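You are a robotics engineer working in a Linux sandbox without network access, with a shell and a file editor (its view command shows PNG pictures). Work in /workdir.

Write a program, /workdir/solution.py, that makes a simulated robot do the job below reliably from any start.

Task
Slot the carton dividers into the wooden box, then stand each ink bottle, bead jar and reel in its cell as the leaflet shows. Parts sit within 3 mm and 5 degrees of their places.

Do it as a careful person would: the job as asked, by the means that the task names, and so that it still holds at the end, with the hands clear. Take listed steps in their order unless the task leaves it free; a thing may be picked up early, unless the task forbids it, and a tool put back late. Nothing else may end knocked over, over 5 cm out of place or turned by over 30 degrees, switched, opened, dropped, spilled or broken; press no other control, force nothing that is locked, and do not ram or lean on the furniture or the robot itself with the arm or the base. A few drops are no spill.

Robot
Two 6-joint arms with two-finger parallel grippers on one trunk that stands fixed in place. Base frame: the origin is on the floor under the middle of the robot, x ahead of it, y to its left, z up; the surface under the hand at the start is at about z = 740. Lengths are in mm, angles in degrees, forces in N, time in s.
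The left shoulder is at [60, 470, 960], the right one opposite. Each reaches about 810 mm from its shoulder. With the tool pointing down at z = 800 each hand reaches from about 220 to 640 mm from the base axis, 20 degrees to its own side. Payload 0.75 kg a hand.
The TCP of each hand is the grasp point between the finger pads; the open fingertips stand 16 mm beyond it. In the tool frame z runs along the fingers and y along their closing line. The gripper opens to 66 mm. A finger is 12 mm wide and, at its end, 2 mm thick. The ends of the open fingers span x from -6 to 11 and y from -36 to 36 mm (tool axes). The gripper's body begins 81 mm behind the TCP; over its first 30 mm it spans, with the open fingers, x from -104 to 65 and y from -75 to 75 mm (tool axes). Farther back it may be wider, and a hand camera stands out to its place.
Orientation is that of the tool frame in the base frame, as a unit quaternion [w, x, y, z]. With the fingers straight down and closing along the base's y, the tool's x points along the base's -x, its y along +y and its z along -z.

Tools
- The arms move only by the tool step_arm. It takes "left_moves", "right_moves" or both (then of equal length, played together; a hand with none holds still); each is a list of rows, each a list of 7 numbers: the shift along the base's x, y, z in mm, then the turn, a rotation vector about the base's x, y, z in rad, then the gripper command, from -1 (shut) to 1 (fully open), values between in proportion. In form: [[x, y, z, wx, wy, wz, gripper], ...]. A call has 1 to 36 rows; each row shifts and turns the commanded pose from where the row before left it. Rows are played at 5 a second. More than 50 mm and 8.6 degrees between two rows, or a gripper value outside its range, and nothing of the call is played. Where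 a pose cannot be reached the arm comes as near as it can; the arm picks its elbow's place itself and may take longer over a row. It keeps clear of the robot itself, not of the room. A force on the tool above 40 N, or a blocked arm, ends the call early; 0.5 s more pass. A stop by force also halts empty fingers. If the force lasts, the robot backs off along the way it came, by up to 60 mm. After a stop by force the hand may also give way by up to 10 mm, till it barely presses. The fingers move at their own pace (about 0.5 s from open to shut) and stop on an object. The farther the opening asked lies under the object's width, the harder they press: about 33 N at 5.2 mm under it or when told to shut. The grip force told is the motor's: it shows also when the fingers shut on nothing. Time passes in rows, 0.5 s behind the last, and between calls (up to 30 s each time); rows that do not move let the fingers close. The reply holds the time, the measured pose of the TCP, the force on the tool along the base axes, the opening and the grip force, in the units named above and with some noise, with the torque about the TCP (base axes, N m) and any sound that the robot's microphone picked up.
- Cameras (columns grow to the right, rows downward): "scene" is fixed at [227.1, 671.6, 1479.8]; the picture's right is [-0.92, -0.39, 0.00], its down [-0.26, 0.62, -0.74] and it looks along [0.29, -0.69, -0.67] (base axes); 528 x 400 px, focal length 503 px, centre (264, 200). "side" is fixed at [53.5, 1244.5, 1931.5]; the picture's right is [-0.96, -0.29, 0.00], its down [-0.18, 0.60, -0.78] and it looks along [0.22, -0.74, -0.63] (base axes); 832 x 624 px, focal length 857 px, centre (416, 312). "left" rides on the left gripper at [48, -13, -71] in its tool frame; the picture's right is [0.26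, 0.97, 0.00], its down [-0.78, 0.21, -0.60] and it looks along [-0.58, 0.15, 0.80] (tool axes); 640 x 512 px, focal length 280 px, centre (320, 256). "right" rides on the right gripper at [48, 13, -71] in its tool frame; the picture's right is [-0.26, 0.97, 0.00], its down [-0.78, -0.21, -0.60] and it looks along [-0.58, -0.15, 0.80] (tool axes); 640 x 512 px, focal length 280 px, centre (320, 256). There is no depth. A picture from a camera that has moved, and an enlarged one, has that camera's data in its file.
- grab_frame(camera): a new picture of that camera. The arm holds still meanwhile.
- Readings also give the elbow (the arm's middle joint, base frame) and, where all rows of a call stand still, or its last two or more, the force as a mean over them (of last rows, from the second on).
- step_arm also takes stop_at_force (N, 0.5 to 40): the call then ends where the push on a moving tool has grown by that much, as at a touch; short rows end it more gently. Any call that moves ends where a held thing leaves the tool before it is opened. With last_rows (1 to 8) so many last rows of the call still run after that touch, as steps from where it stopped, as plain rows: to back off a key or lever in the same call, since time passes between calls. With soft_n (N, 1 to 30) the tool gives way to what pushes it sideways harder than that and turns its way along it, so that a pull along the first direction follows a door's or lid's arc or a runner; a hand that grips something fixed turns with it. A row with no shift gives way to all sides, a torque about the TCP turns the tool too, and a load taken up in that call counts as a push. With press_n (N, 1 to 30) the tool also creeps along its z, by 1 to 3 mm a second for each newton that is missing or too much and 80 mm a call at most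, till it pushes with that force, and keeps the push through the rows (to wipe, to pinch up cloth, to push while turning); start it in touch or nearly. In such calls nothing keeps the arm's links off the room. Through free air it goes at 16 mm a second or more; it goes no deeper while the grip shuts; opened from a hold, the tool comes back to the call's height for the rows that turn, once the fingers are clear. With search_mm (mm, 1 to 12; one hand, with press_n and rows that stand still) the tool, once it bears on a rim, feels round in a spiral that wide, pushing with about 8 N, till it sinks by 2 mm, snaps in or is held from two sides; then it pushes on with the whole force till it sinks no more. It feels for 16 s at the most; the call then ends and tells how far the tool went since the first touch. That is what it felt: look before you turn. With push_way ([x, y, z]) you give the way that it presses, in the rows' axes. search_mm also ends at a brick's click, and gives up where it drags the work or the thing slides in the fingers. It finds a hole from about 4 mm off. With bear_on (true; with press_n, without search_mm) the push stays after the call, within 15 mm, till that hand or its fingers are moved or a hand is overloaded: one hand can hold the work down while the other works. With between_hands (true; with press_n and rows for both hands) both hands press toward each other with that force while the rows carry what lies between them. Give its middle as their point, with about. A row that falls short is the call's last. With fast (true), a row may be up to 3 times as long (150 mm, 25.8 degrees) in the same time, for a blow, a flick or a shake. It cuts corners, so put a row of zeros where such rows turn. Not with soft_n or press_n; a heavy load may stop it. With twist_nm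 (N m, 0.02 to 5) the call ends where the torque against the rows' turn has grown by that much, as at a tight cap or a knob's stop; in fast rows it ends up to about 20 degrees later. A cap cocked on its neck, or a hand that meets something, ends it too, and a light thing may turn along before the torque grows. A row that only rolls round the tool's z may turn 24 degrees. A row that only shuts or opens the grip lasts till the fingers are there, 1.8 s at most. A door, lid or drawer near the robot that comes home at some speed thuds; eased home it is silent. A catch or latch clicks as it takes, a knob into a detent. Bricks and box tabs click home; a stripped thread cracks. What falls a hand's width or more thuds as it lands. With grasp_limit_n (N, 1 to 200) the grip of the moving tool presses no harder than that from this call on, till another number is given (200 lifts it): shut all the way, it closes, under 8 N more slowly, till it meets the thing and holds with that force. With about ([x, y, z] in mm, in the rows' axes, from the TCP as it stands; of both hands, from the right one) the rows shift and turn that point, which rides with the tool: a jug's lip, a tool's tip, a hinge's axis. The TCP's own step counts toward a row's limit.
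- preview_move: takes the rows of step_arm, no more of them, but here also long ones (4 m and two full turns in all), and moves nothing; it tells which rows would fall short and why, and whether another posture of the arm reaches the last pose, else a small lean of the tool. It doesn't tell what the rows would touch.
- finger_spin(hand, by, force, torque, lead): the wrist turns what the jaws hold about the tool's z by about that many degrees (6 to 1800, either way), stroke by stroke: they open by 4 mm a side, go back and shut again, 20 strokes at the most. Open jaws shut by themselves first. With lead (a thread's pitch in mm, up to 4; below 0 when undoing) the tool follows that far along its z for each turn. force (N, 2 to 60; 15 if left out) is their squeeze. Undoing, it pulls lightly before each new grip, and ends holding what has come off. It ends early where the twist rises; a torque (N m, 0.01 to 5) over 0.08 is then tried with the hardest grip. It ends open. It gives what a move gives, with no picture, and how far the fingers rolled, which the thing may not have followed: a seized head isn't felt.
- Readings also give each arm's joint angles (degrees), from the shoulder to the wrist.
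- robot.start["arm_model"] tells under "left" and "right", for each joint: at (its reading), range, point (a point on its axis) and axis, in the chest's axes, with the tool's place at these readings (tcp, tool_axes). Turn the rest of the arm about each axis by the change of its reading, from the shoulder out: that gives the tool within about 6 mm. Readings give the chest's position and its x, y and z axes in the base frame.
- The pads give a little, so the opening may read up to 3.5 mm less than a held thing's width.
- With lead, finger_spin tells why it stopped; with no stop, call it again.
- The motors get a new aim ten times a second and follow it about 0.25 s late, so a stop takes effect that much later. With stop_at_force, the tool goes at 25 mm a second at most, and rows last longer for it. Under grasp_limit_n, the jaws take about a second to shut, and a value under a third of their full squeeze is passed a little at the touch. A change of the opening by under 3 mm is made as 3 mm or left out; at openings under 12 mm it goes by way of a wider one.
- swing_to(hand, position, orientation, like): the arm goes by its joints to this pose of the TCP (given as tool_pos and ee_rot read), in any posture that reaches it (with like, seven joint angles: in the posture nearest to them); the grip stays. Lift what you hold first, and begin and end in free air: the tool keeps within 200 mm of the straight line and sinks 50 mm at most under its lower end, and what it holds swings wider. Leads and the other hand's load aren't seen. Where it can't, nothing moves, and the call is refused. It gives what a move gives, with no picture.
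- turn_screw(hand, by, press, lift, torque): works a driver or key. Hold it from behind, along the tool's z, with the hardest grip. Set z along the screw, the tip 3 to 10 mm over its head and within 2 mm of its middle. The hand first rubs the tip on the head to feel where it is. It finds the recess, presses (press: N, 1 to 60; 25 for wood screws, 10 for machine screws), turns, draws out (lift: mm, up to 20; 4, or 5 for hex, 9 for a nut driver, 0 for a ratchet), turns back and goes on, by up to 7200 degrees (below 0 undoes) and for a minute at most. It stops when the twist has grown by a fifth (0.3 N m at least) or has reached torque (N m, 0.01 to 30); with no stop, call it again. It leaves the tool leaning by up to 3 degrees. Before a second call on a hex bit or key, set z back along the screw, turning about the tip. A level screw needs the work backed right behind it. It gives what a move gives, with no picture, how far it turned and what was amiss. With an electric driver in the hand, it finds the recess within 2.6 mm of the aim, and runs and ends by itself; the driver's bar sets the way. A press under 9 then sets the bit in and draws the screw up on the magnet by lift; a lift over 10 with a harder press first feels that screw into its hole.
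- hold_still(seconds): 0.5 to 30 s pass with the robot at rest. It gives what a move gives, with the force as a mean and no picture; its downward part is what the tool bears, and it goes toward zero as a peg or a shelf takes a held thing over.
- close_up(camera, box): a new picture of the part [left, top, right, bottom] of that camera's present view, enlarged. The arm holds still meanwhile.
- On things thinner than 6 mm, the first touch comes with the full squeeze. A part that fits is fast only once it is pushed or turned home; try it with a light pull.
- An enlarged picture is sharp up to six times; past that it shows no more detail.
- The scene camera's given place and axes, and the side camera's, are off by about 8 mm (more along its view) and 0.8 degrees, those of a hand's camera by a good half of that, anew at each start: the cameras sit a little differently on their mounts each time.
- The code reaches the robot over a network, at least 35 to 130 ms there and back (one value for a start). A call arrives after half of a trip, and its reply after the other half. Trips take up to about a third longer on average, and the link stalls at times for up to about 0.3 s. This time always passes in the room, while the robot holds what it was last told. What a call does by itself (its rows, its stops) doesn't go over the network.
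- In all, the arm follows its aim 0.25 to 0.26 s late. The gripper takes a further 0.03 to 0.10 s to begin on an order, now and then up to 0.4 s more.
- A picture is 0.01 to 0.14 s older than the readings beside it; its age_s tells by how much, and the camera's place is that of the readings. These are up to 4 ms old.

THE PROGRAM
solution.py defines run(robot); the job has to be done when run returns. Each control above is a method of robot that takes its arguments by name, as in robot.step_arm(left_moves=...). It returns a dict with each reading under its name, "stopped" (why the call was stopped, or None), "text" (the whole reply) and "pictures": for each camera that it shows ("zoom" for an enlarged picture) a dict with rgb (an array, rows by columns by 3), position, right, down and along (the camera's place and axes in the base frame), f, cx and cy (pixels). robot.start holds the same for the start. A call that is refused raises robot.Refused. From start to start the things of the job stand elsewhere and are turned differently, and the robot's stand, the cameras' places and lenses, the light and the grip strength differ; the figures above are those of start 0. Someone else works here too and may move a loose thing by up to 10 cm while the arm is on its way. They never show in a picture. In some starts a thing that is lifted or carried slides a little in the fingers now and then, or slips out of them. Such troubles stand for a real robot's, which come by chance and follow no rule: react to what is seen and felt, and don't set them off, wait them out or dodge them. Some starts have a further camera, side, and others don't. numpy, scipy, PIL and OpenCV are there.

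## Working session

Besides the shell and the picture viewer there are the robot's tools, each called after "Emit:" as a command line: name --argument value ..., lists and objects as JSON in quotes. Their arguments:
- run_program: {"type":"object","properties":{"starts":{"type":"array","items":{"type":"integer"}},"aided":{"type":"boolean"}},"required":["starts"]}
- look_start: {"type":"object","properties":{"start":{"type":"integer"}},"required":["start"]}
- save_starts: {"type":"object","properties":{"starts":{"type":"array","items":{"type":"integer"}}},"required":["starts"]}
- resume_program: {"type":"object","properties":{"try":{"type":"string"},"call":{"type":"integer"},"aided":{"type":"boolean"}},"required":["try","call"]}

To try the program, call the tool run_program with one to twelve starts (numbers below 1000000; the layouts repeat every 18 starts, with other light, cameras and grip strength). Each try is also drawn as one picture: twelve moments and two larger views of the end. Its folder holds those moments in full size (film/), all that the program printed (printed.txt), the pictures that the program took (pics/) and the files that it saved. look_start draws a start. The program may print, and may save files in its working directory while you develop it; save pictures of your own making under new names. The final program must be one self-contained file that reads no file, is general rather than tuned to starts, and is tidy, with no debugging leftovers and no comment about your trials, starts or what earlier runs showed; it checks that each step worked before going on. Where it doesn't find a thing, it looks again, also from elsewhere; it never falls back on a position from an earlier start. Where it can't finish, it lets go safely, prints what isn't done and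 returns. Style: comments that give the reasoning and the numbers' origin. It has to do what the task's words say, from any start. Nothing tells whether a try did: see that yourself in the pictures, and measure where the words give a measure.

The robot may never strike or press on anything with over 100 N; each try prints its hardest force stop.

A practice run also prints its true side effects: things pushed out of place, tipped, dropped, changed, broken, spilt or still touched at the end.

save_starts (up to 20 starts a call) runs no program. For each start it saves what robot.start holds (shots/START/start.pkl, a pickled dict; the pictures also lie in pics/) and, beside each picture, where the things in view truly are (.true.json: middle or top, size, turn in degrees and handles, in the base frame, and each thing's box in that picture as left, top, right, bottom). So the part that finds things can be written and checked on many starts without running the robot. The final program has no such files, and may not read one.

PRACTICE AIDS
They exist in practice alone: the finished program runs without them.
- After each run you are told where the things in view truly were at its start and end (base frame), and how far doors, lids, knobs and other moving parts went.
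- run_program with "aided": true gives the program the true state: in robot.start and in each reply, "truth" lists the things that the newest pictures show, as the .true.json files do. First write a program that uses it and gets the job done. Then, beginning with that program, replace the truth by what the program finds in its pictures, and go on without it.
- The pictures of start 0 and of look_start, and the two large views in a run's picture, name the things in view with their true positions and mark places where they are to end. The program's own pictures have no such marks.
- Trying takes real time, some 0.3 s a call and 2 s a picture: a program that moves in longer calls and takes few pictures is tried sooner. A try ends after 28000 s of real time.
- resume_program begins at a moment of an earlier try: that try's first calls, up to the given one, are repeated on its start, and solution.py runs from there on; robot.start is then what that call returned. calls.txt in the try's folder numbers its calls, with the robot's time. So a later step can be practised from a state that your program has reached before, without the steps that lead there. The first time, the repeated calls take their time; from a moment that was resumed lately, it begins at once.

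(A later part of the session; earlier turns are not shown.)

```bash
cd /workdir && cat src/07_hands.py
```

```text
# ---------------------------------------------------------------- looking, moving, taking and letting go

ALONG_PADS = np.array([1, 0, 1, 0, 1, 0])       # the shifts and the turn by which a held thing can slide


class Hands:
    """Both arms in the scene."""

    def __init__(self, robot, scene):
        self.robot, self.scene = robot, scene
        self.arms = left, right = [Arm(robot, "left"), Arm(robot, "right")]
        left.partner, right.partner = right, left

    def nearest(self, point):
        return sorted(self.arms, key=lambda arm: norm(point - arm.errors[12:] - arm.chain.shoulder))

    # -- looking

    def look(self, arm):
        """A picture from the hand, located by the mat's grid or, failing that, by the box."""
        view = arm.picture()
        expected = view.pose  #DEV
        self.carry_along()
        # How far the arm's model may be off shrinks as it learns from more postures.
        mm, rad = (3, 0.01) if arm.practised else (5, 0.02) if arm.samples else (16, 0.05)
        info = locate_view(view, self.scene.mat, self.cover(view), mm, rad)
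        if info is not None:
            arm.light = view.light
        elif arm.practised and self.scene.box.pose:
            info = self.locate_by_box(view)
        if info is not None:
            view.pose = arm.learn(view.pose, info)
        by = "-" if info is None else "grid" if view.light is arm.light else "box"  #DEV
        view.light, view.located = arm.light, info is not None
        arm.view = view
        self.hide_other_hand(arm, view)
        self.carry_along()
        noteview(self, arm, view, by=by, moved=view.pose.minus(expected))  #DEV
        return view

    def zoom(self, arm, thing):
        """An enlarged picture. The arm creeps a little as it stands, so the grid is used again where it shows."""
        view = arm.close_up(thing.pose(thing.hull))
        self.hide_other_hand(arm, view)
        expected, info = view.pose, GridFit(view, self.scene.mat, self.cover(view)).refine()
        view.pose = expected if info is None else arm.blend(expected, view.pose, info)
        noteview(self, arm, view, zoom=True)  #DEV
        return view

    def cover(self, view):
        mask = view.hidden.copy()
        for thing in self.scene.things():
            view.paint(mask, thing.pose(thing.hull))
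        return mask

    def hide_other_hand(self, arm, view):
        other = arm.partner
        for points in [corners(*block) for block in BODY] + [on_finger(FINGER_HULL, s, other.opening) for s in (-1, 1)]:
            view.paint(view.hidden, other.pose(points))

    def carry_along(self):
        for arm in self.arms:
            if arm.held:
                arm.held.pose = arm.pose @ arm.hold

    def locate_by_box(self, view):
        box = self.scene.box
        fit = fit_edges(lambda x, v: outline_at(box, v.pose @ v.pose.nudged(x).inv() @ box.pose, v),
                        [1.0] * 3 + [0.004] * 3, [view], (4, 2, 2), self.scene.in_sight(box))
        if fit.hits < 30 or fit.share < 0.6:
            return None
        view.pose = view.pose.nudged(fit.x)
        return fit.info

    def look_at(self, arm, target, distance, tilt=20, turn=0, beside=False):
        """Go where the target shows well, and look. Beside the other arm, that one must stay where it is."""
        for tool in viewpoints(self.scene, arm, target, distance, tilt, turn)[:25]:
            if not beside or self.arms_gap(arm, self.route(arm, tool)) > 25:
                self.travel(arm, tool, None if arm.held else OPEN)
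                return self.look(arm)
        return None

    # -- moving

    def lowest(self, arm, pose):
        """How far down the hand reaches, with what it holds, even if that has swivelled a little."""
        points = [BODY_POINTS, finger_points(OPEN)]
        if arm.held:
            points += [arm.hold_after(arm.slid + [0, 0, 0, 0, a * DEG, 0])(arm.held.hull) for a in (-12, 12)]
        return pose(np.concatenate(points))[:, 2].min()

    def raised(self, arm, pose, height=CRUISE):
        return pose.shifted(Z * max(0, height - self.lowest(arm, pose)))

    def route(self, arm, goal):
        """Joint readings for the way straight up, across by the joints, and down to the goal or to cruise height."""
        for height in CRUISE + np.array([0, 20, 45, 80]):
            up = []
            if self.lowest(arm, arm.pose) < height - 5:
                up = arm.straight(arm.pose, arm.q, self.raised(arm, arm.pose, height), 18)
                up += up[-1:]       # the arm trails its aim by a row, and would cut the corner
            over = self.raised(arm, goal, height)
            across = arm.between(up[-1] if up else arm.q, arm.joints(over), 40, 7.5 * DEG)
            if all(self.lowest(arm, arm.true_pose(q)) > CRUISE - 6 and plate_cost(arm, q) < np.inf for q in across):
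                break
        return up + across + (arm.straight(over, across[-1], self.raised(arm, goal), 18) if height > CRUISE else [])

    def arms_gap(self, arm, path):
        others = arm_balls(arm.partner, arm.partner.q)
        return min(gap_between(arm_balls(arm, q), others) for q in path)

    def travel(self, arm, goal, opening=None):
        """To the goal, or to cruise height over it. The fingers go to the opening once they are clear."""
        path = self.route(arm, goal)
        if self.arms_gap(arm, path + [arm.joints(goal)]) < 25:
            self.park(arm.partner)
        self.check(arm, arm.follow(path, opening=opening))

    def park(self, arm):
        """Draw the hand back toward its own shoulder, which is always away from the other arm."""
        out = unit((arm.pose.p - arm.chain.shoulder) * [1, 1, 0])
        heading = np.clip(np.arctan2(out[1], out[0]), -20 * DEG, 20 * DEG)
        rest = Pose(arm.chain.shoulder + rot_z(heading) @ [330, 0, 20], tool_axes(heading, 0))
        self.check(arm, arm.follow(self.route(arm, rest)))

    def check(self, arm, stopped):
        self.carry_along()
        if arm.held and not self.has_it(arm):
            raise Failed(f"the {arm.held.name} slipped out of the {arm.hand} hand")
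        if stopped:
            raise Failed(f"the {arm.hand} arm was stopped: {stopped}")

    def has_it(self, arm):
        """A divider keeps the fingers 1.1 mm apart."""
        return arm.opening > arm.empty + 0.5

    def move(self, arm, goal, mm=12.0):
        self.check(arm, arm.line(goal, mm))

    def settle(self, arm, goal, within, point, tries):
        """Correct until that point of the tool is within six limits. After so many tries, a little more will do."""
        for n in range(2 * tries):
            if np.all(np.abs(arm.miss(goal, point)) < within + limits(1, 3, 1) * (n >= tries)):
                return
            self.check(arm, arm.nudge(goal, within, point))
            note("settle", arm, miss=arm.miss(goal, point), n=n, tries=tries)  #DEV
        arm.aim_known = False
        raise Failed(f"the {arm.hand} hand does not get to its place")

    def rise(self, arm):
        """Straight up to cruise height; slowly while the fingers, or what they hold, are still among things."""
        low = arm.pose.shifted(10 * Z)
        path = arm.straight(arm.pose, arm.q, low, 3.5)
        self.check(arm, arm.follow(path + arm.straight(low, path[-1], self.raised(arm, low), 14)))

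    # -- measuring

    def refit(self, thing, views, mm=2.5):
        """Correct a resting thing's pose, good to about mm, from near pictures. Gives None if they don't show its place."""
        def fitted(mm, shift=0):
            return fit_at_rest(self.scene, thing, thing.pose.shifted(shift), views, mm, (max(3, 1.5 * mm * scale), 4, 2, 2), rise)
        scale = max(view.f / norm(thing.centre - view.pose.p) for view in views)
        is_box = thing is self.scene.box
        rise = 0.02 if is_box else 0.3 if views[0].located else 1.0
        pose, fit = fitted(mm)
        first = fit.weakest  #DEV
        if fit.share < 0.85 or fit.weakest < 0.3:       # it may have moved farther, and lie on the wrong edges
            others = [fitted(2.5 * mm)] + [fitted(mm, 2.5 * mm * way) for way in ring(4)]
            enough = max(fit.share, 0.8 * is_box)       # the box's walls have two plies, so it half fits 3 mm off too
            better = [(at, other) for at, other in others if other.hits > 1.15 * fit.hits and other.share > enough]
            pose, fit = max([(pose, fit)] + better, key=lambda found: found[1].hits * found[1].share)
        say("  refit", thing.name, views[0].located, pose(thing.middle) - thing.centre, fit.share, fit.shown, first, fit.weakest)  #DEV
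        if fit.share < 0.45 or fit.hits < 10:
            return None if fit.shown < 20 else False
        if is_box:
            self.scene.move_box(pose)
        thing.pose = pose
        return True

    def confirm(self, thing, views, mm=2.5):
        if self.refit(thing, views, mm) is False:
            thing.lose()
            raise Failed(f"the {thing.name} is not where it was")

    def confirm_neighbours(self, thing, view):
        """One of them that has been moved might now stand where the hand is about to go."""
        for item in self.scene.items:
            if item is not thing and item.pose and norm(item.centre - thing.centre) < 170 and view.located:
                fit = fit_at_rest(self.scene, item, item.pose, [view], 2.5, (6, 3, 2))[1]
                if fit.shown > 30 and fit.share < 0.3:
                    item.lose()
                    raise Failed(f"the {item.name} is not where it was")

    def measure_hold(self, arm, views):
        """Correct the held thing's pose in the tool. It may have slid along the pads or swivelled between them."""
        thing, tool = arm.held, arm.pose

        def fitted(start, spread):
            fit = fit_edges(lambda x, view: outline_at(thing, tool @ arm.hold_after(start + x), view), spread, views,
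                            (8, 4, 2, 2), self.scene.in_sight(thing))
            colour = rim_score(thing, tool @ arm.hold_after(start + fit.x), views, 1.5)[0]
            return fit.hits / (fit.shown + 4) + colour / 4, start + fit.x, fit.weakest
        best = fitted(arm.slid * ALONG_PADS, thing.PLAY)
        first = best[0]  #DEV
        if best[0] < 0.8 or best[2] < 0.35:
            slides = np.array(list(itertools.product(np.arange(-12, 13, 1.5), [0], np.arange(-9, 16, 1.5))))
            guesses = []
            for swivel in np.arange(-60 * DEG, 60 * DEG, 2 / thing.size):
                score = rim_score(thing, tool @ arm.hold_after(np.r_[0, 0, 0, Y * swivel]), views, 2.5, slides @ tool.R.T)
                guesses.append((score.max(), np.r_[slides[score.argmax()], Y * swivel]))
            others = [fitted(guess, 2 * thing.PLAY) for _, guess in sorted(guesses, key=lambda g: -g[0])[:4]]
            # Seen edge on, many poses look alike: the farther one is from the last, the better it has to fit.
            stayed = arm.hold_after(best[1])(thing.hull)
            best = max([best] + others, key=lambda found: found[0] + min(found[2], 0.6) / 3 - np.interp(
                norm(arm.hold_after(found[1])(thing.hull) - stayed).max(), [0, 1, 14], [0, 0.06, 0.25]))
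        say("  hold", thing.name, first, best[0], best[2], best[1][:3], best[1][3:] / DEG, "opening", arm.opening)  #DEV
        if best[0] > 0.55:
            arm.slid = best[1]
            self.carry_along()
        return best[0] > 0.55

    def watch(self, arm, target, normal=None):
        """Bring the other hand where it sees from the side what this one holds, if need be along a normal."""
        watcher, points = arm.partner, arm.held.pose(arm.held.skin)
        points, toward, turn = np.r_[points, points + target - arm.held.centre], target - watcher.chain.shoulder, 0
        if normal is not None:
            normal = normal * np.sign(normal @ toward)
            turn = 0.8 * wrap(np.arctan2(normal[1], normal[0]) - np.arctan2(toward[1], toward[0])) / DEG * watcher.sign

        def serves(view):
            sight = (target - view.pose.p) * [1, 1, 0]
            return (view.located and 130 < norm(sight) < 330 and view.shows(view.px(points)).mean() > 0.7
                    and (normal is None or unit(sight) @ normal > 0.85))
        for distance, tilt in ((270, 52), (320, 52), (250, 42), (380, 45)):
            if watcher.view and serves(watcher.view):
                return
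            self.look_at(watcher, (target + arm.held.centre) / 2, distance, tilt, turn, beside=True)
        if not watcher.view:
            raise Failed(f"there is no room to watch the {arm.held.name}")

    def inspect(self, arm):
        """Measure the box and the held thing from both hands at one moment."""
        views = [self.zoom(arm.partner, arm.held), self.look(arm)]
        self.confirm(self.scene.box, views, 1.2)
        seen = self.measure_hold(arm, views)
        if seen and arm.held.pose.p[2] > CRUISE - 15 and lid_is_at_foot(self.scene, arm.held, views[0]):
            arm.gripped = arm.gripped @ arm.held.pose.inv() @ end_for_end(arm.held)
            self.carry_along()
        return seen

    # -- taking and letting go

    def grip(self, arm, thing, grasp):
        """Centre the open fingers on the thing and shut them."""
        self.settle(arm, thing.pose @ grasp.tool, limits(0.8, 1.8, 1.2), PAD, 5)
        say("  at grasp", arm.miss(thing.pose @ grasp.tool, PAD) * [1, 1, 1, 57.3, 57.3, 57.3])  #DEV
        hold, opening = arm.pose.inv() @ thing.pose, arm.grip
        arm.set_grip(grasp.width + 4, grasp.width + 1, 0)
        say("  shut", grasp.width, arm.opening, arm.squeeze)  #DEV
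        # The pads give, so the opening reads up to 3.5 mm under a thing's width.
        if not (self.has_it(arm) and grasp.width - 5 < arm.opening < grasp.width + 2.5):
            arm.set_grip(opening)
            thing.lose()
            raise Failed(f"the {arm.hand} hand missed the {thing.name}")
        pinched = hold(grasp.tool(PAD))
        arm.held, arm.width = thing, grasp.width
        arm.gripped, arm.slid = hold.shifted(-Y * pinched[1]), np.zeros(6)      # the fingers push it to their middle

    def take(self, thing, hop):
        arm, grasp = hop.arm, hop.grasp
        thing.pose, mm = hop.start, 0.7 if isinstance(thing, Divider) else 2.5
        self.travel(arm, thing.pose @ grasp.tool, OPEN)
        view = self.look(arm)
        self.confirm(thing, [view], mm)
        self.confirm_neighbours(thing, view)
        if abs(thing.pose.R[2, 2]) < 0.5 and lid_is_at_foot(self.scene, thing, view):
            thing.pose = end_for_end(thing)
            raise Failed(f"the {thing.name} lies the other way round")
        over = self.raised(arm, thing.pose @ grasp.tool, CRUISE - 12)
        self.check(arm, arm.line(over, opening=grasp.width + 2 * hop.gape))
        self.settle(arm, over, limits(hop.gape / 4, 4, 1.5), PAD, 4)
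        self.move(arm, (thing.pose @ grasp.tool).shifted(2 * Z), 9)
        self.confirm(thing, [self.look(arm)], mm)
        self.grip(arm, thing, grasp)
        self.rise(arm)

    def let_go(self, arm):
        self.carry_along()
        arm.held = None
        arm.set_grip(arm.opening, arm.opening + 3, arm.width + 2 * LET_GO)
```

```bash
cd /workdir && cat src/08_job.py src/09_job.py
```

```text
# ---------------------------------------------------------------- putting the parts in

ALLOWED = 3.0       # how far a part may be from its place, by the task
GOOD = 1.9          # and by the pictures: the rest is left for the error of measuring


class Placer(Hands):
    """The ways in which a hop ends. Each begins with the part in the hand."""

    def as_planned(self, hop):
        """Whether the part still sits in the fingers about as the plan has it."""
        hold, planned = hop.arm.hold, hop.grasp.tool
        return norm(hold.local(PAD) - planned(PAD)) < 4 and hold.R[:, 2] @ planned.R[2] > np.cos(6 * DEG)

    def hand_over(self, divider, hop):
        giver, taker = hop.arm, hop.arm.partner
        self.travel(giver, hop.end @ giver.hold.inv())
        self.watch(giver, divider.centre)
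        if not self.inspect(giver):
            raise Failed("the divider can't be made out in the hand")
        if not self.as_planned(hop):
            return
        onward = plan_taking_over(self.scene, taker, divider, divider.pose, giver.pose)
        if not onward:
            raise Failed("the other hand can't get at the divider")
        giver.gripped = giver.gripped @ divider.pose.inv() @ onward.start
        # The open fingers straddle the divider's plane, so within that plane they can't hit it.
        goal = onward.start @ onward.grasp.tool
        back = -divider.pose.R[:, 0] * np.sign(divider.pose.R[1, 0] * taker.sign)
        waiting = goal.shifted(70 * back + 35 * Z)
        if self.arms_gap(taker, self.route(taker, waiting)) < 15:
            self.park(taker)
        self.check(taker, taker.follow(self.route(taker, waiting), opening=40))
        self.look(taker)
        self.move(taker, goal.shifted(22 * Z))
        self.move(taker, goal, 6)
        self.look(giver)
        self.measure_hold(giver, [self.look(taker)])
        self.check(giver, None)
        self.check(taker, taker.set_grip(28, CARD + 2 * GAPE))
        self.grip(taker, divider, onward.grasp)
        self.let_go(giver)
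        giver.set_grip(30)
        self.move(giver, giver.pose.shifted(30 * Z - 50 * back))
        self.park(giver)
        self.check(taker, None)

    def slot_in(self, divider, hop):
        """The grooves leave only 1 mm lengthwise. So one end goes in first, and is drawn up against its wall."""
        arm, box = hop.arm, self.scene.box
        seat, corner = box.pose.inv() @ hop.end, -divider.half * X

        def tool(inward, over_rim, other_end_higher=0):
            R = rot_y(-other_end_higher / (2 * divider.half))
            return box.pose @ seat @ Pose(corner + [inward, 0, CARD_HEIGHT + over_rim] - R @ corner, R) @ arm.hold.inv()

        def heights():
            """Of the two ends over the floor."""
            if not self.inspect(arm):
                raise Failed("the divider can't be made out in the hand")
            ends = (box.pose @ seat).local(divider.pose([corner, -corner]))
            say("  ends", ends - [corner, -corner], arm.force)  #DEV
            return ends[:, 2]

        def lower(mm, *goals):
            self.check(arm, arm.through([tool(*goal) for goal in goals], mm))
            return heights()
        self.travel(arm, tool(0, 0))
        self.watch(arm, box.pose(seat.p + RIM * Z), hop.end.R[:, 1])
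        heights()
        if not self.as_planned(hop):
            return
        for attempt in range(4):
            draw = -1.5 - attempt * 0.7
            lower(8, (1.5, 12, 16))
            self.move(arm, tool(1.5, 5, 16), 4)
            self.settle(arm, tool(1.5, 5, 16), limits(0.9, 2.5, 0.8, 0.4), arm.hold(corner / 2), 5)
            if (lower(3, (1.5, -8, 16))[0] < CARD_HEIGHT - 3
                    and lower(2, (draw, -8, 16), (draw, -8, 8), (draw, -9, 0)).max() < CARD_HEIGHT - 3
                    and any(lower(3, (0, -CARD_HEIGHT + short)).max() < 4 for short in (1, -1))):
                break
            self.move(arm, arm.pose.shifted(Z * max(2, MAT_Z + RIM + 6 - divider.pose(divider.hull)[:, 2].min())), 4)
        else:
            raise Failed("the divider does not go into its grooves")
        if all(self.scene.error(other) < IN_CELL for other in self.scene.dividers):
            self.return_box(arm, seat)
        self.let_go(arm)
        divider.pose = box.pose @ seat
        self.rise(arm)
        views = [self.zoom(arm.partner, box), self.look(arm)]
        self.confirm(box, views, 1.2)
        self.measure_seat(divider, views)

    def return_box(self, arm, seat):
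        """Slotting in draws the loose box along by a few mm. The last divider, just off the floor, serves to put it back."""
        box, give = self.scene.box, limits(2.5, 0, 0, 4)
        for _ in range(10):
            if norm(box.home(box.hull) - box.pose(box.hull)).max() > 1:
                # The hand leads the box by the play in the grooves and the give of the fingers.
                lead = np.clip(arm.held.pose.minus(box.pose @ seat), -give, give)
                goal = (box.home @ seat).nudged(lead).shifted(2.5 * Z) @ arm.hold.inv()
                self.check(arm, arm.nudge(goal, limits(0.3, 1.2, 0.6, 0.15), arm.hold.p))
                self.inspect(arm)
                say("  box off", box.pose.minus(box.home) * [1, 1, 1, 0, 0, 57.3], arm.miss(goal, arm.hold.p) * [1, 1, 1, 57.3, 57.3, 57.3])  #DEV

    def measure_seat(self, divider, views):
        """The grooves leave a divider nothing but to stand too high, at one end or both."""
        def fitted(height):
            fit = fit_edges(lambda x, view: outline_at(divider, seat @ Pose(Z * height).nudged(x), view),
                            [0.3, 0.3, 2, 0.01, 0.02, 0.002], views, (6, 3, 2), self.scene.in_sight(divider))
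            return fit.share - 0.02 * height, fit.shown, seat @ Pose(Z * height).nudged(fit.x)
        seat = self.scene.box.pose @ divider.home
        share, shown, pose = max(map(fitted, (0, 2.5, 5)), key=lambda found: found[0])
        say("  seat", share, shown, seat.local(pose([-divider.half * X, divider.half * X])))  #DEV
        if share > 0.4:
            divider.pose = pose
        elif shown > 30:
            divider.lose()

    def carrying_to(self, hop, end, height):
        """The tool's pose for the item at that height over its end pose, as it now sits in the fingers."""
        planned, hold = (end @ hop.grasp.tool).R, hop.arm.hold
        R = rot(turn_between(planned @ hold.R[:, 2], end.R[:, 2])) @ planned
        return Pose(end.p + Z * height - R @ hold.p, R)

    def set_down(self, thing, hop):
        arm = hop.arm
        self.travel(arm, self.carrying_to(hop, hop.end, 0))
        self.measure_hold(arm, [self.look(arm)])
        if not self.as_planned(hop):
            return
        self.move(arm, self.carrying_to(hop, hop.end, 10), 10)
        self.measure_hold(arm, [self.look(arm)])
        self.check(arm, arm.through([self.carrying_to(hop, hop.end, -1)], 3))
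        self.let_go(arm)
        thing.pose = hop.end
        self.rise(arm)
        self.confirm(thing, [self.look(arm)])

    def lay_down(self, arm):
        """The last resort: lower the thing onto a free spot, however it sits in the fingers."""
        thing, scene = arm.held, self.scene
        for place, lean in itertools.product(resting_places(scene, thing), (0, 20, 40)):
            spot, toward = place.pose.p, place.pose.p - arm.chain.shoulder
            R = tool_axes(np.arctan2(toward[1], toward[0]), lean * DEG)
            tool = self.raised(arm, Pose(spot - R @ arm.hold(thing.middle), R), spot[2] + 2)
            if (np.isfinite(posture_cost(arm, tool) + room_cost(scene, arm, tool, arm.width + 2 * LET_GO, thing))
                    and scene.distance((tool @ arm.hold)(thing.skin), thing).min() > 8):
                self.travel(arm, tool)
                self.check(arm, arm.through([tool], 5))
                self.let_go(arm)
                thing.lose()
                self.rise(arm)
                return

    def stand_in_cell(self, item, hop):
        arm, box = hop.arm, self.scene.box

        def tool(height):
            return self.carrying_to(hop, Pose(box.pose(item.home.p), hop.end.R), height)
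        self.travel(arm, tool(0))
        self.watch(arm, box.pose(60 * Z))
        self.inspect(arm)
        if not self.as_planned(hop):
            return
        self.move(arm, tool(CARD_HEIGHT + 9), 10)
        self.inspect(arm)
        if not self.as_planned(hop):
            return
        self.settle(arm, tool(CARD_HEIGHT + 9), limits(1.5, 4, 1.5), arm.hold.p, 4)
        self.check(arm, arm.through([tool(5)], 6))
        self.inspect(arm)
        if norm(item.pose.p - box.pose(item.home.p)) > 13:
            raise Failed(f"the {item.name} does not go into its cell")
        for last_try in (False, False, True):
            self.move(arm, tool(0.5), 2)
            self.settle(arm, tool(0.5), limits(1.2, 1.5, 1.2), arm.hold.p, 4)
            # The floor may come a little sooner than measured, and pressing on it would spoil the centring.
            height = max(0.5, -arm.miss(tool(0.5), arm.hold.p)[2])
            self.settle(arm, tool(height), limits(0.6, 1.5, 1.2), arm.hold.p, 8)
            say("  down", arm.miss(tool(0), arm.hold.p) * [1, 1, 1, 57.3, 57.3, 57.3], arm.force)  #DEV
            grasp = Grasp(Pose(box.pose(item.home.p), hop.end.R).inv() @ tool(0), arm.width)
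            self.let_go(arm)
            item.pose = Pose(box.pose(item.home.p), hop.end.R)
            views = [self.zoom(arm.partner, item), self.look(arm)]
            self.confirm(box, views, 1.2)
            self.confirm(item, views, 1.5)
            say("  placed", box.pose.local(item.pose.p) - item.home.p)  #DEV
            if self.scene.error(item) < GOOD - 0.5 or last_try:
                break
            self.grip(arm, item, grasp)
            self.move(arm, tool(3), 2)
        self.rise(arm)


# ---------------------------------------------------------------- the job

class Job(Placer):

    # Where a hand looks on its side: x and y from the mat's middle, and how it is turned.
    TOUR = ((-80, 260, 0), (70, 300, -20), (-190, 300, 0), (-200, 150, -60), (-200, 30, -10), (0, 90, -10))

    def __init__(self, robot, scene):
        super().__init__(robot, scene)
        self.unfound, self.tours = [], 0
        self.mishaps = (Failed, robot.Refused, np.linalg.LinAlgError)       # the last: a picture with too little to fit
        # Far rows first and the middle before the sides: a leaning hand then passes over empty cells.
        self.order = sorted(scene.items, key=lambda item: (-item.home.p[0], abs(item.home.p[1])))

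    def know_hand(self, arm):
        """Measure where the camera sits on the hand, and what the opening reads with nothing in the fingers."""
        x, y, _ = self.TOUR[0]
        self.travel(arm, viewpoints(self.scene, arm, self.scene.mat([x, -arm.sign * y, 20]), 300)[0])
        arm.set_grip(0, 0, 0)
        arm.empty = arm.opening
        say("empty", arm.empty, arm.squeeze)  #DEV
        for opening in (24, 34, 16):
            pictures = []
            for step in (opening, OPEN):
                arm.set_grip(step)
                pictures.append(arm.picture())
            if arm.measure_mount(pictures):
                return
        print(f"The {arm.hand} fingers can't be made out; going by the camera's nominal place.")

    def ready(self):
        """Nothing is handled unless the box is found and both hands know where they are."""
        return self.scene.box.pose and all(arm.practised for arm in self.arms)

    def tour(self):
        """Pictures of the whole mat and its surroundings, from other angles each time."""
        views, (shift, swing) = [], ((0, 0), (50, -35), (-30, 30))[self.tours % 3]
        for arm in self.arms:
            views += [self.look_at(arm, self.scene.mat([x + shift, -arm.sign * (y - shift), 20]), 290, 10, turn + swing)
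                      for x, y, turn in self.TOUR]
            self.park(arm)
            if not arm.practised:
                print(f"The {arm.hand} hand can't make out the mat's grid.")
        self.tours += 1
        return views

    def find_in(self, views, enough):
        views = [view for view in views if view and view.located]
        if views:
            Finder(self.scene, views).all_lost(enough)
        say("found; lost:", [t.name for t in self.scene.lost()], np.array([getattr(t, "score", 0) for t in self.scene.items]))  #DEV

    def search(self):
        """Look for all that is missing: where it last was, then everywhere.

        Chance likenesses score up to 0.62, so a poor match only counts once there is no better one anywhere.
        """
        scene, views = self.scene, []
        for thing in scene.lost():
            if thing.last_pose and not thing.pose:
                spot = np.r_[thing.last_pose(thing.middle)[:2], MAT_Z + 20]
                arms = self.arms if scene.in_box(spot) else self.nearest(spot)[:1]
                views += [self.look_at(arm, spot, 270, 10, turn) for arm in arms for turn in (20, -45)]
                self.find_in(views, 0.68)
        for enough in (0.62, 0.52):
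            if scene.lost() or not self.ready():
                views += self.tour()
                self.find_in(views, enough)
        self.unfound = scene.lost()
        scene.racks = scene.racks or [Rack(divider.pose) for divider in scene.dividers if divider.pose]

    def recover(self):
        """After a failed step: note what has left a hand, and get both hands up and clear."""
        for arm in self.arms:
            if arm.held and not self.has_it(arm):
                arm.held.lose()
                arm.held = None
        for arm in self.arms:
            if self.lowest(arm, arm.pose) < CRUISE - 10:
                self.rise(arm)

    def plan(self, part, direct, held):
        """The part to move next, and how. That is a neighbour if it stands in the way."""
        scene, mover = self.scene, held or part
        if isinstance(mover, Divider):
            return mover, plan_divider(scene, self.arms, mover)
        if mover is not part:
            return mover, plan_item(scene, self.arms, mover, False, part)
        hop = plan_item(scene, self.arms, part, direct)
        if cost_of(hop) > 5 * REGRASP and not held:
            return plan_making_room(scene, self.arms, part, direct, cost_of(hop)) or (part, hop)
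        return part, hop

    def carry_out(self, part, hop):
        say(part.name, hopstr(hop))  #DEV
        if hop.arm.held is not part:
            self.take(part, hop)
        if isinstance(part, Divider):
            (self.slot_in if hop.last else self.hand_over)(part, hop)
        else:
            (self.stand_in_cell if hop.last else self.set_down)(part, hop)

    def bring(self, part, direct=True):
        """Hop by hop to its place or, if not direct, to a resting place. Tells whether it is in its place.

        After a mishap, look and plan anew.
        """
        scene, failures = self.scene, 0
        for _ in range(20):
            try:
                self.recover()
                if set(scene.lost()) - set(self.unfound):
                    self.search()
                held = next((arm.held for arm in self.arms if arm.held), None)
                if not part.pose or not self.ready() or failures > 5 or (not held and scene.error(part) < GOOD):
                    break
                mover, hop = self.plan(part, direct, held)
                if not hop:
                    print(f"No way to move the {mover.name} just now.")
                    break
                self.carry_out(mover, hop)
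                if not direct and mover is part and not hop.arm.held:
                    break
            except self.mishaps as failure:
                print(f"While bringing the {part.name}: {failure}.")
                failures += 1
        self.empty_hands()
        return scene.error(part) < ALLOWED

    def empty_hands(self):
        """Put down whatever is still held: an item on a free spot, a divider back in a rack."""
        for attempt, arm in itertools.product(range(4), self.arms):
            try:
                self.recover()
                thing = arm.held
                if thing:
                    places = resting_places(self.scene, thing) if isinstance(thing, Item) else [
                        Place(rack.pose) for rack in self.scene.racks if self.scene.distance(rack.pose([15 * Z]), thing)[0] > 3]
                    hops = [cheapest_hop(self.scene, [arm], thing, [Place(thing.pose), place]) for place in places]
                    if any(hops) and attempt < 2:
                        self.set_down(thing, min(hops, key=cost_of))
                    else:
                        self.lay_down(arm)
            except self.mishaps as failure:
                print(f"While emptying the {arm.hand} hand: {failure}.")

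    def fetch_from_behind(self):
        """An item behind the box is reached low over it. Where earlier ones would bar that, it comes forward now."""
        scene = self.scene
        for n, item in enumerate(self.order):
            if n and item.pose and scene.box.pose and norm(item.centre - scene.box.centre) < 300:
                with scene.supposing({earlier: scene.box.pose @ earlier.home for earlier in self.order[:n]}):
                    in_turn = cost_of(plan_item(scene, self.arms, item))
                if in_turn > REGRASP:
                    with scene.supposing({earlier: None for earlier in self.order[:n]}):
                        free, fetched = (cost_of(plan_item(scene, self.arms, item, direct)) for direct in (True, False))
                    say("behind?", item.name, in_turn, free, fetched)  #DEV
                    if free + 1.5 < in_turn and fetched < in_turn + REGRASP / 2:
                        self.bring(item, direct=False)

    def check_box(self):
        """Measure all that is in the box afresh, from above."""
        scene, views = self.scene, []
        for arm in self.arms:
            view = self.look_at(arm, scene.box.pose([0, -30 * arm.sign, 40]), 210, 12)
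            if view and view.located:
                views.append(self.zoom(arm, scene.box))
            self.park(arm)
        if views:
            self.confirm(scene.box, views, 1.2)
            for part in scene.parts:
                if scene.error(part) < IN_CELL:
                    if isinstance(part, Divider):
                        self.measure_seat(part, views)
                    elif self.refit(part, views) is False:
                        part.lose()
        say("errors", np.array([scene.error(part) for part in scene.parts]), scene.mat.local(scene.box.pose.p), rotvec(scene.mat.R.T @ scene.box.pose.R) / DEG)  #DEV

    def undone(self):
        return [part for part in self.scene.dividers + self.order if self.scene.error(part) >= GOOD]

    def work(self):
        for arm in self.arms:
            self.know_hand(arm)
        for divider in self.scene.dividers:     # the short ones lock the long ones in, so none can be made up for later
            if not any(self.bring(divider) for _ in range(3)):
                raise Failed(f"a {divider.name} can't be slotted in")
        self.fetch_from_behind()
        for _ in range(4):
            for part in self.undone():
                self.bring(part)
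            self.unfound = []
            try:
                if self.ready():
                    self.check_box()
            except self.mishaps as failure:
                print(f"While checking the box: {failure}.")
            if not self.undone():
                return


def run(robot):
    robot = Spy(robot)  #DEV
    job = Job(robot, Scene(find_mat(View(robot.start["pictures"]["scene"]))))
    try:
        job.work()
    except job.mishaps as failure:
        print(f"Stopping: {failure}.")
        job.empty_hands()
    except Abort:  #DEV
        print("ABORTED")  #DEV
    finally:  #DEV
        dump()  #DEV
    wrong = [part.name for part in job.undone() if job.scene.error(part) > ALLOWED]
    print(" " * 3000)  #DEV
    print("Not in place: " + ", ".join(wrong) + "." if wrong else "All parts are in place.")
```

```bash
cd /workdir && for s in 183 174 172 181; do echo "=== $s"; grep -n -B22 -A8 -E 'While' runs/023_start$s/printed.txt | cut -c1-210 | head -70; done
```

```text
=== 183
400-1097/783 p282   down [0.05 0.38 -1.43 -0.38 0.1 0.04] [-1.3 -1.9 -0.3]
401-1099/786 p284   refit box True [0.04 0.06 -0.0] 0.9700000286102295 80 0.93 0.93
402-1099/786 p284   refit brown reel True [-0.61 -0.01 0.06] 0.8600000143051147 49 0.64 0.64
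403-1099/786 p284   placed [-0.61 -0.01 0.06]
404-1101/787 p284 grey reel R16 x0 h41>(0.1)
405-1109/789 p285   refit grey reel True [-0.01 0.01 -0.08] 0.8500000238418579 54 0.75 0.75
406-1113/792 p286   refit grey reel True [-0.01 -0.0 -0.08] 0.9200000166893005 54 0.81 0.81
407-1116/796 p286   at grasp [-0.76 -0.24 1.07 -0.22 0.0 0.04]
408-1118/797 p286   shut 32.0 28.5 33.0
409-1125/803 p289   refit box True [0.26 0.2 0.0] 0.9700000286102295 172 0.93 0.93
410-1125/803 p289   hold grey reel 1.15 1.15 0.9 [0.11 0.03 -0.03] [-0.01 0.03 0.01] opening 28.5
411-1128/806 p291   refit box True [-0.08 0.03 -0.0] 0.9700000286102295 179 0.95 0.95
412-1128/806 p291   hold grey reel 1.14 1.14 0.94 [0.03 -0.03 0.04] [-0.15 0.08 0.04] opening 28.5
413-1130/809 p293   refit box True [-0.02 -0.0 0.0] 0.9200000166893005 133 0.87 0.87
414-1130/809 p293   hold grey reel 0.99 0.99 0.68 [0.14 0.02 -0.17] [0.09 0.17 -0.02] opening 28.5
415-1135/815 p293   down [-0.39 -0.46 -0.75 -0.34 0.19 0.06] [1.2 2.1 0.0]
416-1138/818 p295   refit box True [-0.09 0.01 0.0] 0.8700000047683716 115 0.78 0.78
417-1138/818 p295   refit grey reel True [0.31 0.58 0.31] 0.9800000190734863 57 0.93 0.93
418-1138/818 p295   placed [0.31 0.58 0.31]
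419-1140/819 p295 white reel R40 x0 h48>(4.5)
420-1143/821 p296   refit white reel True [-0.14 0.14 -0.07] 0.9800000190734863 36 0.96 0.96
421-1148/826 p297   refit white reel True [0.08 0.04 0.06] 0.9700000286102295 54 0.95 0.95
422:While bringing the white reel: the right hand does not get to its place.
423-1159/838 p297 white reel R40 x0 h48>(4.5)
424-1162/840 p298   refit white reel True [0.0 -0.05 -0.02] 0.949999988079071 39 0.91 0.91
425-1165/843 p299   refit white reel True [0.02 0.01 -0.0] 0.9700000286102295 54 0.95 0.95
426-1167/845 p299   at grasp [-0.3 0.55 -1.09 0.24 -0.01 0.11]
427-1168/846 p299   shut 32.0 30.3 32.7
428-1179/853 p302   refit box True [0.15 -0.18 -0.0] 0.9300000071525574 96 0.83 0.83
429-1179/853 p302   hold white reel 1.14 1.14 0.95 [-0.32 -0.13 0.04] [0.05 -0.42 -0.04] opening 30.3
430-1181/856 p304   refit box True [-0.48 -0.13 -0.0] 0.8600000143051147 88 0.66 0.66
=== 174
1-4/3 p0 empty 0.0 26.1
2-12/10 p2 empty 0.0 25.5
3-48/40 p16 found; lost: [] [0.94 0.94 0.82 0.8 0.92 0.73 0.74 0.87 0.87 0.86 0.82 0.81]
4-48/40 p16 long divider L20f x-64 h17>435,-2(5.8)
5-78/42 p17   refit long divider True [-0.07 0.06 0.0] 0.8399999737739563 102 0.87 0.87
6-82/45 p18   refit long divider True [0.04 0.17 0.04] 0.9300000071525574 76 0.9 0.9
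7-82/45 p18   at grasp [-0.17 0.69 -0.94 -0.17 -0.4 -0.16]
8-84/46 p18   shut 2.0 1.2 32.8
9-92/52 p21   refit box True [-0.02 -0.07 -0.01] 0.9700000286102295 336 0.95 0.95
10-92/52 p21   hold long divider 1.01 1.01 0.81 [-0.25 -0.01 0.06] [-0.0 -0.1 -0.54] opening 1.2
11-99/58 p24   hold long divider 0.64 0.81 0.35 [11.96 1.5 -9.06] [1.24 3.31 0.46] opening 1.2
12-103/61 p24   at grasp [0.35 0.24 0.88 -0.54 -0.76 -0.41]
13-105/62 p24   shut 2.0 0.0 25.6
14:While bringing the long divider: the right hand missed the long divider.
15-115/68 p26 found; lost: [] [0.94 0.94 0.82 0.8 0.92 0.73 0.74 0.87 0.87 0.86 0.82 0.81]
16-115/68 p26 long divider L17 x72 h5>435,-3(5.3)
17-125/74 p29   refit box True [-0.01 -0.04 -0.01] 0.9599999785423279 310 0.91 0.91
18-125/74 p29   hold long divider 0.28 0.96 0.66 [-0.77 -0.02 0.04] [0.02 -0.41 -0.53] opening 1.2
19-125/74 p29 long divider L20 x62 h18>435,-3(5.3)
20-129/77 p31   refit box True [0.01 -0.01 -0.01] 0.9800000190734863 325 0.96 0.96
21-129/77 p31   hold long divider 1.0 1.0 0.85 [-0.89 -0.06 -0.35] [-0.05 -0.5 -0.52] opening 1.2
22-137/83 p34   hold long divider 0.68 0.68 0.41 [-1.35 -0.11 0.68] [0.95 -3.82 -0.15] opening 1.2
=== 172
193-511/356 p153   refit box True [0.08 0.05 -0.0] 0.9900000095367432 196 0.97 0.97
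194-511/356 p153   hold green bottle 0.78 0.78 0.44 [0.68 -0.53 -0.48] [0.36 0.02 0.41] opening 19.5
195-515/360 p155   refit box True [-0.05 0.03 -0.0] 1.0 181 1.0 1.0
196-515/360 p155   hold green bottle 0.88 0.88 0.75 [0.42 -0.16 -0.34] [0.08 -0.73 0.09] opening 19.5
197-516/361 p155   down [0.2 -0.06 -0.67 0.21 0.01 -0.15] [4.3 5.0 0.5]
198-518/364 p157   refit box True [-0.01 -0.0 -0.0] 0.9700000286102295 182 0.8 0.8
199-518/364 p157   refit green bottle True [-0.49 1.09 0.0] 0.7300000190734863 68 0.65 0.57
200-518/364 p157   placed [-0.49 1.09 0.0]
201-521/365 p157 red bottle R40f x0 h50>420,-55(7.6)
202-534/368 p158   refit red bottle True [0.15 -0.18 -0.04] 0.949999988079071 40 0.95 0.95
203-537/371 p159   refit red bottle True [-0.09 0.04 0.0] 0.9200000166893005 37 0.91 0.91
204-540/374 p159   at grasp [-0.37 0.48 -1.45 0.07 0.02 0.38]
205-541/375 p159   shut 20.6 19.7 28.6
206-547/378 p160   hold red bottle 0.81 0.81 0.71 [0.11 -0.16 0.21] [0.1 1.76 0.08] opening 19.7
207-550/380 p161   hold red bottle 0.92 0.92 1.0 [0.08 -0.12 0.13] [0.13 2.58 0.11] opening 19.7
208-556/384 p162   refit red bottle True [-1.22 -0.96 -0.07] 1.0 31 1.0 1.0
209-556/384 p162 red bottle L28f x0 h50>(0.3)
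210-567/387 p163   refit red bottle True [-0.08 0.02 -0.03] 1.0 32 1.0 1.0
211-570/390 p164   refit red bottle True [-0.05 -0.04 0.12] 0.9300000071525574 41 0.9 0.9
212-572/392 p164   at grasp [0.15 0.04 0.65 -0.15 0.12 0.41]
213-573/393 p164   shut 20.6 19.5 29.2
214-   !! [575.7, 394] ['stopped in row 8 (left hand): the held thing left the tool; the commanded pose is now the measured one']
215:While bringing the red bottle: the red bottle slipped out of the left hand.
216-588/401 p166 found; lost: [] [0.81 0.89 0.75 0.85 0.65 0.76 0.75 0.85 0.81 0.9 0.76 0.89]
217-588/401 p166 red bottle L28f x0 h50>(0.2)
218-597/404 p167   refit red bottle True [0.31 -0.2 -0.04] 1.0 32 1.0 1.0
219-600/407 p168   refit red bottle True [-0.06 -0.02 0.14] 1.0 38 1.0 1.0
220-601/408 p168   at grasp [-0.66 -0.69 -1.36 0.0 -0.11 0.28]
221-603/409 p168   shut 20.6 19.5 29.2
222-620/416 p171   refit box True [-0.01 -0.13 0.0] 0.9900000095367432 171 1.0 1.0
223-620/416 p171   hold red bottle 0.88 0.88 0.56 [-0.56 0.23 -0.32] [-0.44 -0.2 -0.23] opening 19.5
--
237-660/449 p182   refit box True [-0.02 0.2 0.0] 1.0 68 1.0 1.0
238-660/449 p182   hold blue bottle 0.99 0.99 0.53 [0.65 -0.34 0.48] [0.19 0.86 -0.15] opening 19.7
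239-663/452 p184   refit box True [-0.06 -0.0 0.0] 0.949999988079071 74 0.82 0.82
240-663/452 p184   hold blue bottle 0.87 0.87 0.52 [0.54 -0.0 0.26] [0.07 1.08 -0.06] opening 19.7
241-665/455 p186   refit box True [0.03 0.01 0.0] 0.9399999976158142 88 0.9 0.9
242-665/455 p186   hold blue bottle 0.79 0.79 0.46 [0.91 0.22 0.08] [0.17 1.31 -0.15] opening 19.7
243-668/457 p186   down [0.21 0.48 -1.49 0.18 -0.31 0.11] [0.0 0.1 -0.8]
244-670/460 p188   refit box True [-0.06 -0.0 0.0] 0.8299999833106995 88 0.77 0.77
245-670/460 p188   refit blue bottle True [0.89 -0.8 0.32] 0.6800000071525574 72 0.4 0.4
246-670/460 p188   placed [0.88 -0.8 0.32]
247-672/461 p188 teal jar R46 x0 h43>(7.7)
248-676/463 p189   refit teal jar True [0.4 0.07 -0.09] 0.9399999976158142 33 0.9 0.9
249-679/466 p190   refit teal jar True [0.46 -0.08 0.17] 1.0 24 1.0 1.0
250-681/468 p190   at grasp [0.27 0.62 0.72 0.3 0.18 0.28]
251-682/469 p190   shut 34.0 32.3 30.0
252-692/476 p193   refit box True [0.08 -0.2 0.0] 0.9800000190734863 59 0.98 0.98
253-692/476 p193   hold teal jar 0.86 0.86 0.52 [1.8 -0.13 -0.45] [0.44 -1.96 -0.43] opening 32.2
254-692/476 p193   speckle [1.159999966621399 0.14000000059604645]
255-695/479 p195   refit box True [0.29 0.07 -0.0] 0.9599999785423279 67 0.91 0.91
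256-695/479 p195   hold teal jar 0.73 0.85 0.3 [2.15 -0.14 -0.27] [0.04 -3.05 -0.02] opening 32.2
257-698/483 p197   refit box True [-0.03 -0.27 -0.0] 0.9700000286102295 64 0.86 0.86
258-698/483 p197   hold teal jar 0.76 0.76 0.43 [1.31 0.02 -1.41] [0.32 -2.21 -0.32] opening 32.2
259:While bringing the teal jar: the teal jar does not go into its cell.
260-700/484 p197 teal jar R44 x1 h42>420,-55(6.1)
261-705/486 p198   hold teal jar 1.02 1.02 0.83 [1.86 -0.13 0.22] [0.04 -2.43 -0.04] opening 32.2
262-708/488 p199   hold teal jar 1.01 1.01 0.83 [1.69 -0.09 0.5] [0.17 -2.46 -0.16] opening 32.2
263-713/492 p200   refit teal jar True [0.73 -1.38 -0.1] 0.949999988079071 40 0.93 0.93
264-713/492 p200 teal jar L32f x0 h36>(0.5)
265-723/495 p201   refit teal jar True [-0.68 0.08 -0.07] 1.0 32 1.0 1.0
266-726/498 p202   refit teal jar True [0.0 -0.06 0.17] 1.0 30 1.0 1.0
267-727/499 p202   at grasp [0.67 -0.56 0.64 0.42 -0.22 0.08]
=== 181
79-200/149 p67   ends [[-1.44 2.34 28.98] [-2.29 0.8 44.24]] [9.4 -11.4 -3.4]
80-205/157 p69   refit box True [-0.03 0.12 -0.0] 0.9300000071525574 228 0.76 0.76
81-205/157 p69   hold short divider 1.16 1.16 0.91 [1.27 0.14 -0.34] [0.01 -6.38 -0.04] opening 1.0
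82-205/157 p69   ends [[3.98 -0.73 18.5] [2.94 -0.52 35.35]] [-7.5 10.2 2.0]
83-209/160 p71   refit box True [0.32 -0.09 0.0] 0.8799999952316284 183 0.79 0.79
84-209/160 p71   hold short divider 1.19 1.19 0.94 [0.95 0.04 0.04] [0.3 -6.52 0.14] opening 1.0
85-209/160 p71   ends [[-0.5 -0.03 18.72] [-0.5 -0.02 19.78]] [-4.5 5.7 1.3]
86-211/164 p73   refit box True [-0.41 0.04 -0.0] 0.949999988079071 246 0.81 0.81
87-211/164 p73   hold short divider 1.16 1.16 0.9 [1.64 -0.0 -0.45] [0.26 -6.4 0.05] opening 1.0
88-211/164 p73   ends [[2.15 -1.42 32.78] [1.24 -1.38 48.63]] [10.1 -10.7 -2.6]
89-215/169 p75   refit box True [0.35 -0.02 -0.0] 0.9599999785423279 200 0.9 0.9
90-215/169 p75   hold short divider 1.16 1.16 0.92 [0.93 0.03 -0.24] [0.1 -6.32 -0.0] opening 1.0
91-215/169 p75   ends [[2.89 0.93 16.09] [2.09 1.72 30.85]] [-0.4 0.4 2.3]
92-218/172 p77   refit box True [-1.14 0.9 0.0] 0.949999988079071 169 0.9 0.9
93-218/172 p77   hold short divider 1.17 1.17 0.91 [0.99 0.12 -0.1] [0.44 -6.36 0.31] opening 1.0
94-218/172 p77   ends [[-0.54 -0.47 14.69] [-0.55 0.48 15.14]] [-7.9 9.5 2.1]
95-220/175 p79   refit box True [0.93 -0.76 0.0] 0.8500000238418579 163 0.68 0.68
96-220/175 p79   hold short divider 1.18 1.18 0.95 [1.07 0.14 0.2] [0.16 -6.52 0.18] opening 1.0
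97-220/175 p79   ends [[0.71 -0.25 9.87] [0.7 -0.62 11.1]] [3.5 -4.7 0.5]
98-221/178 p81   refit box True [1.42 -2.14 -0.0] 0.8899999856948853 186 0.23 0.76
99-221/178 p81   hold short divider 1.19 1.19 0.96 [1.09 0.1 0.03] [0.15 -6.47 0.23] opening 1.0
100-221/178 p81   ends [[0.66 -1.0 20.12] [0.64 -1.91 21.96]] [-7.0 6.9 -0.2]
101:While bringing the short divider: the divider does not go into its grooves.
102-225/180 p81 short divider L28 x0 h17>445,5(7.5)
103-237/191 p87   refit box True [-0.23 -0.12 -0.01] 0.9700000286102295 277 0.95 0.95
104-237/191 p87   hold short divider 1.04 1.04 0.55 [1.54 0.11 -0.2] [0.08 -6.17 -0.03] opening 1.0
105-247/197 p90   hold short divider 1.14 1.14 0.98 [1.18 -0.03 -0.53] [-0.18 -6.48 -0.08] opening 1.0
106-250/200 p90   at grasp [-0.11 -0.4 0.17 -0.78 0.04 0.05]
107-252/201 p90   shut 2.0 1.0 32.8
108-259/205 p90 short divider R31f x-41 h16>(0.5)
109-274/211 p93   refit box True [-0.13 -0.05 -0.0] 0.9900000095367432 310 0.97 0.97
```

```bash
cd /workdir && rm -rf keep/src_024 && cp -r src keep/src_024 && cat exp/ends.py && cat build.py
```

```text
_grasps_of = grasps_of
_took = set()
def grasps_of(thing):
    G = _grasps_of(thing)
    if isinstance(thing, Item) and not thing.stands and thing.name not in _took:
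        for g in G:
            if abs(g.tool.R[2, 1]) > .9: g.cost -= REGRASP
    return G
_tab = Place.tabulate
def tabulate(self, scene, arms, thing, grasps):
    _tab(self, scene, arms, thing, grasps)
    if isinstance(thing, Item) and not thing.stands and thing.name not in _took and self.pose is thing.pose:
        self.table += [0 if abs(g.tool.R[2, 1]) > .9 else 22 for g in grasps]
Place.tabulate = tabulate
_grip = Hands.grip
def grip(self, arm, thing, grasp):
    _grip(self, arm, thing, grasp); _took.add(thing.name)
Hands.grip = grip
def work(self):
    for arm in self.arms: self.know_hand(arm)
    self.search()
    for it in self.order:
        if it.pose and not it.stands: self.bring(it)
Job.work = work
plan_making_room = lambda *a: None
import sys,glob
final='--final' in sys.argv; extra=[a for a in sys.argv[1:] if a!='--final']
F=sorted(glob.glob('/workdir/src/[0-9]*.py')); F=[F[1],F[0]]+F[2:]+extra
t=''.join(open(f).read() for f in F)
if final: t=''.join(l for l in t.splitlines(True) if not l.rstrip().endswith('#DEV')).rstrip()+'\n'
compile(t,'s','exec'); open('/workdir/solution.py','w').write(t); print(len(t.splitlines()),'lines')
```

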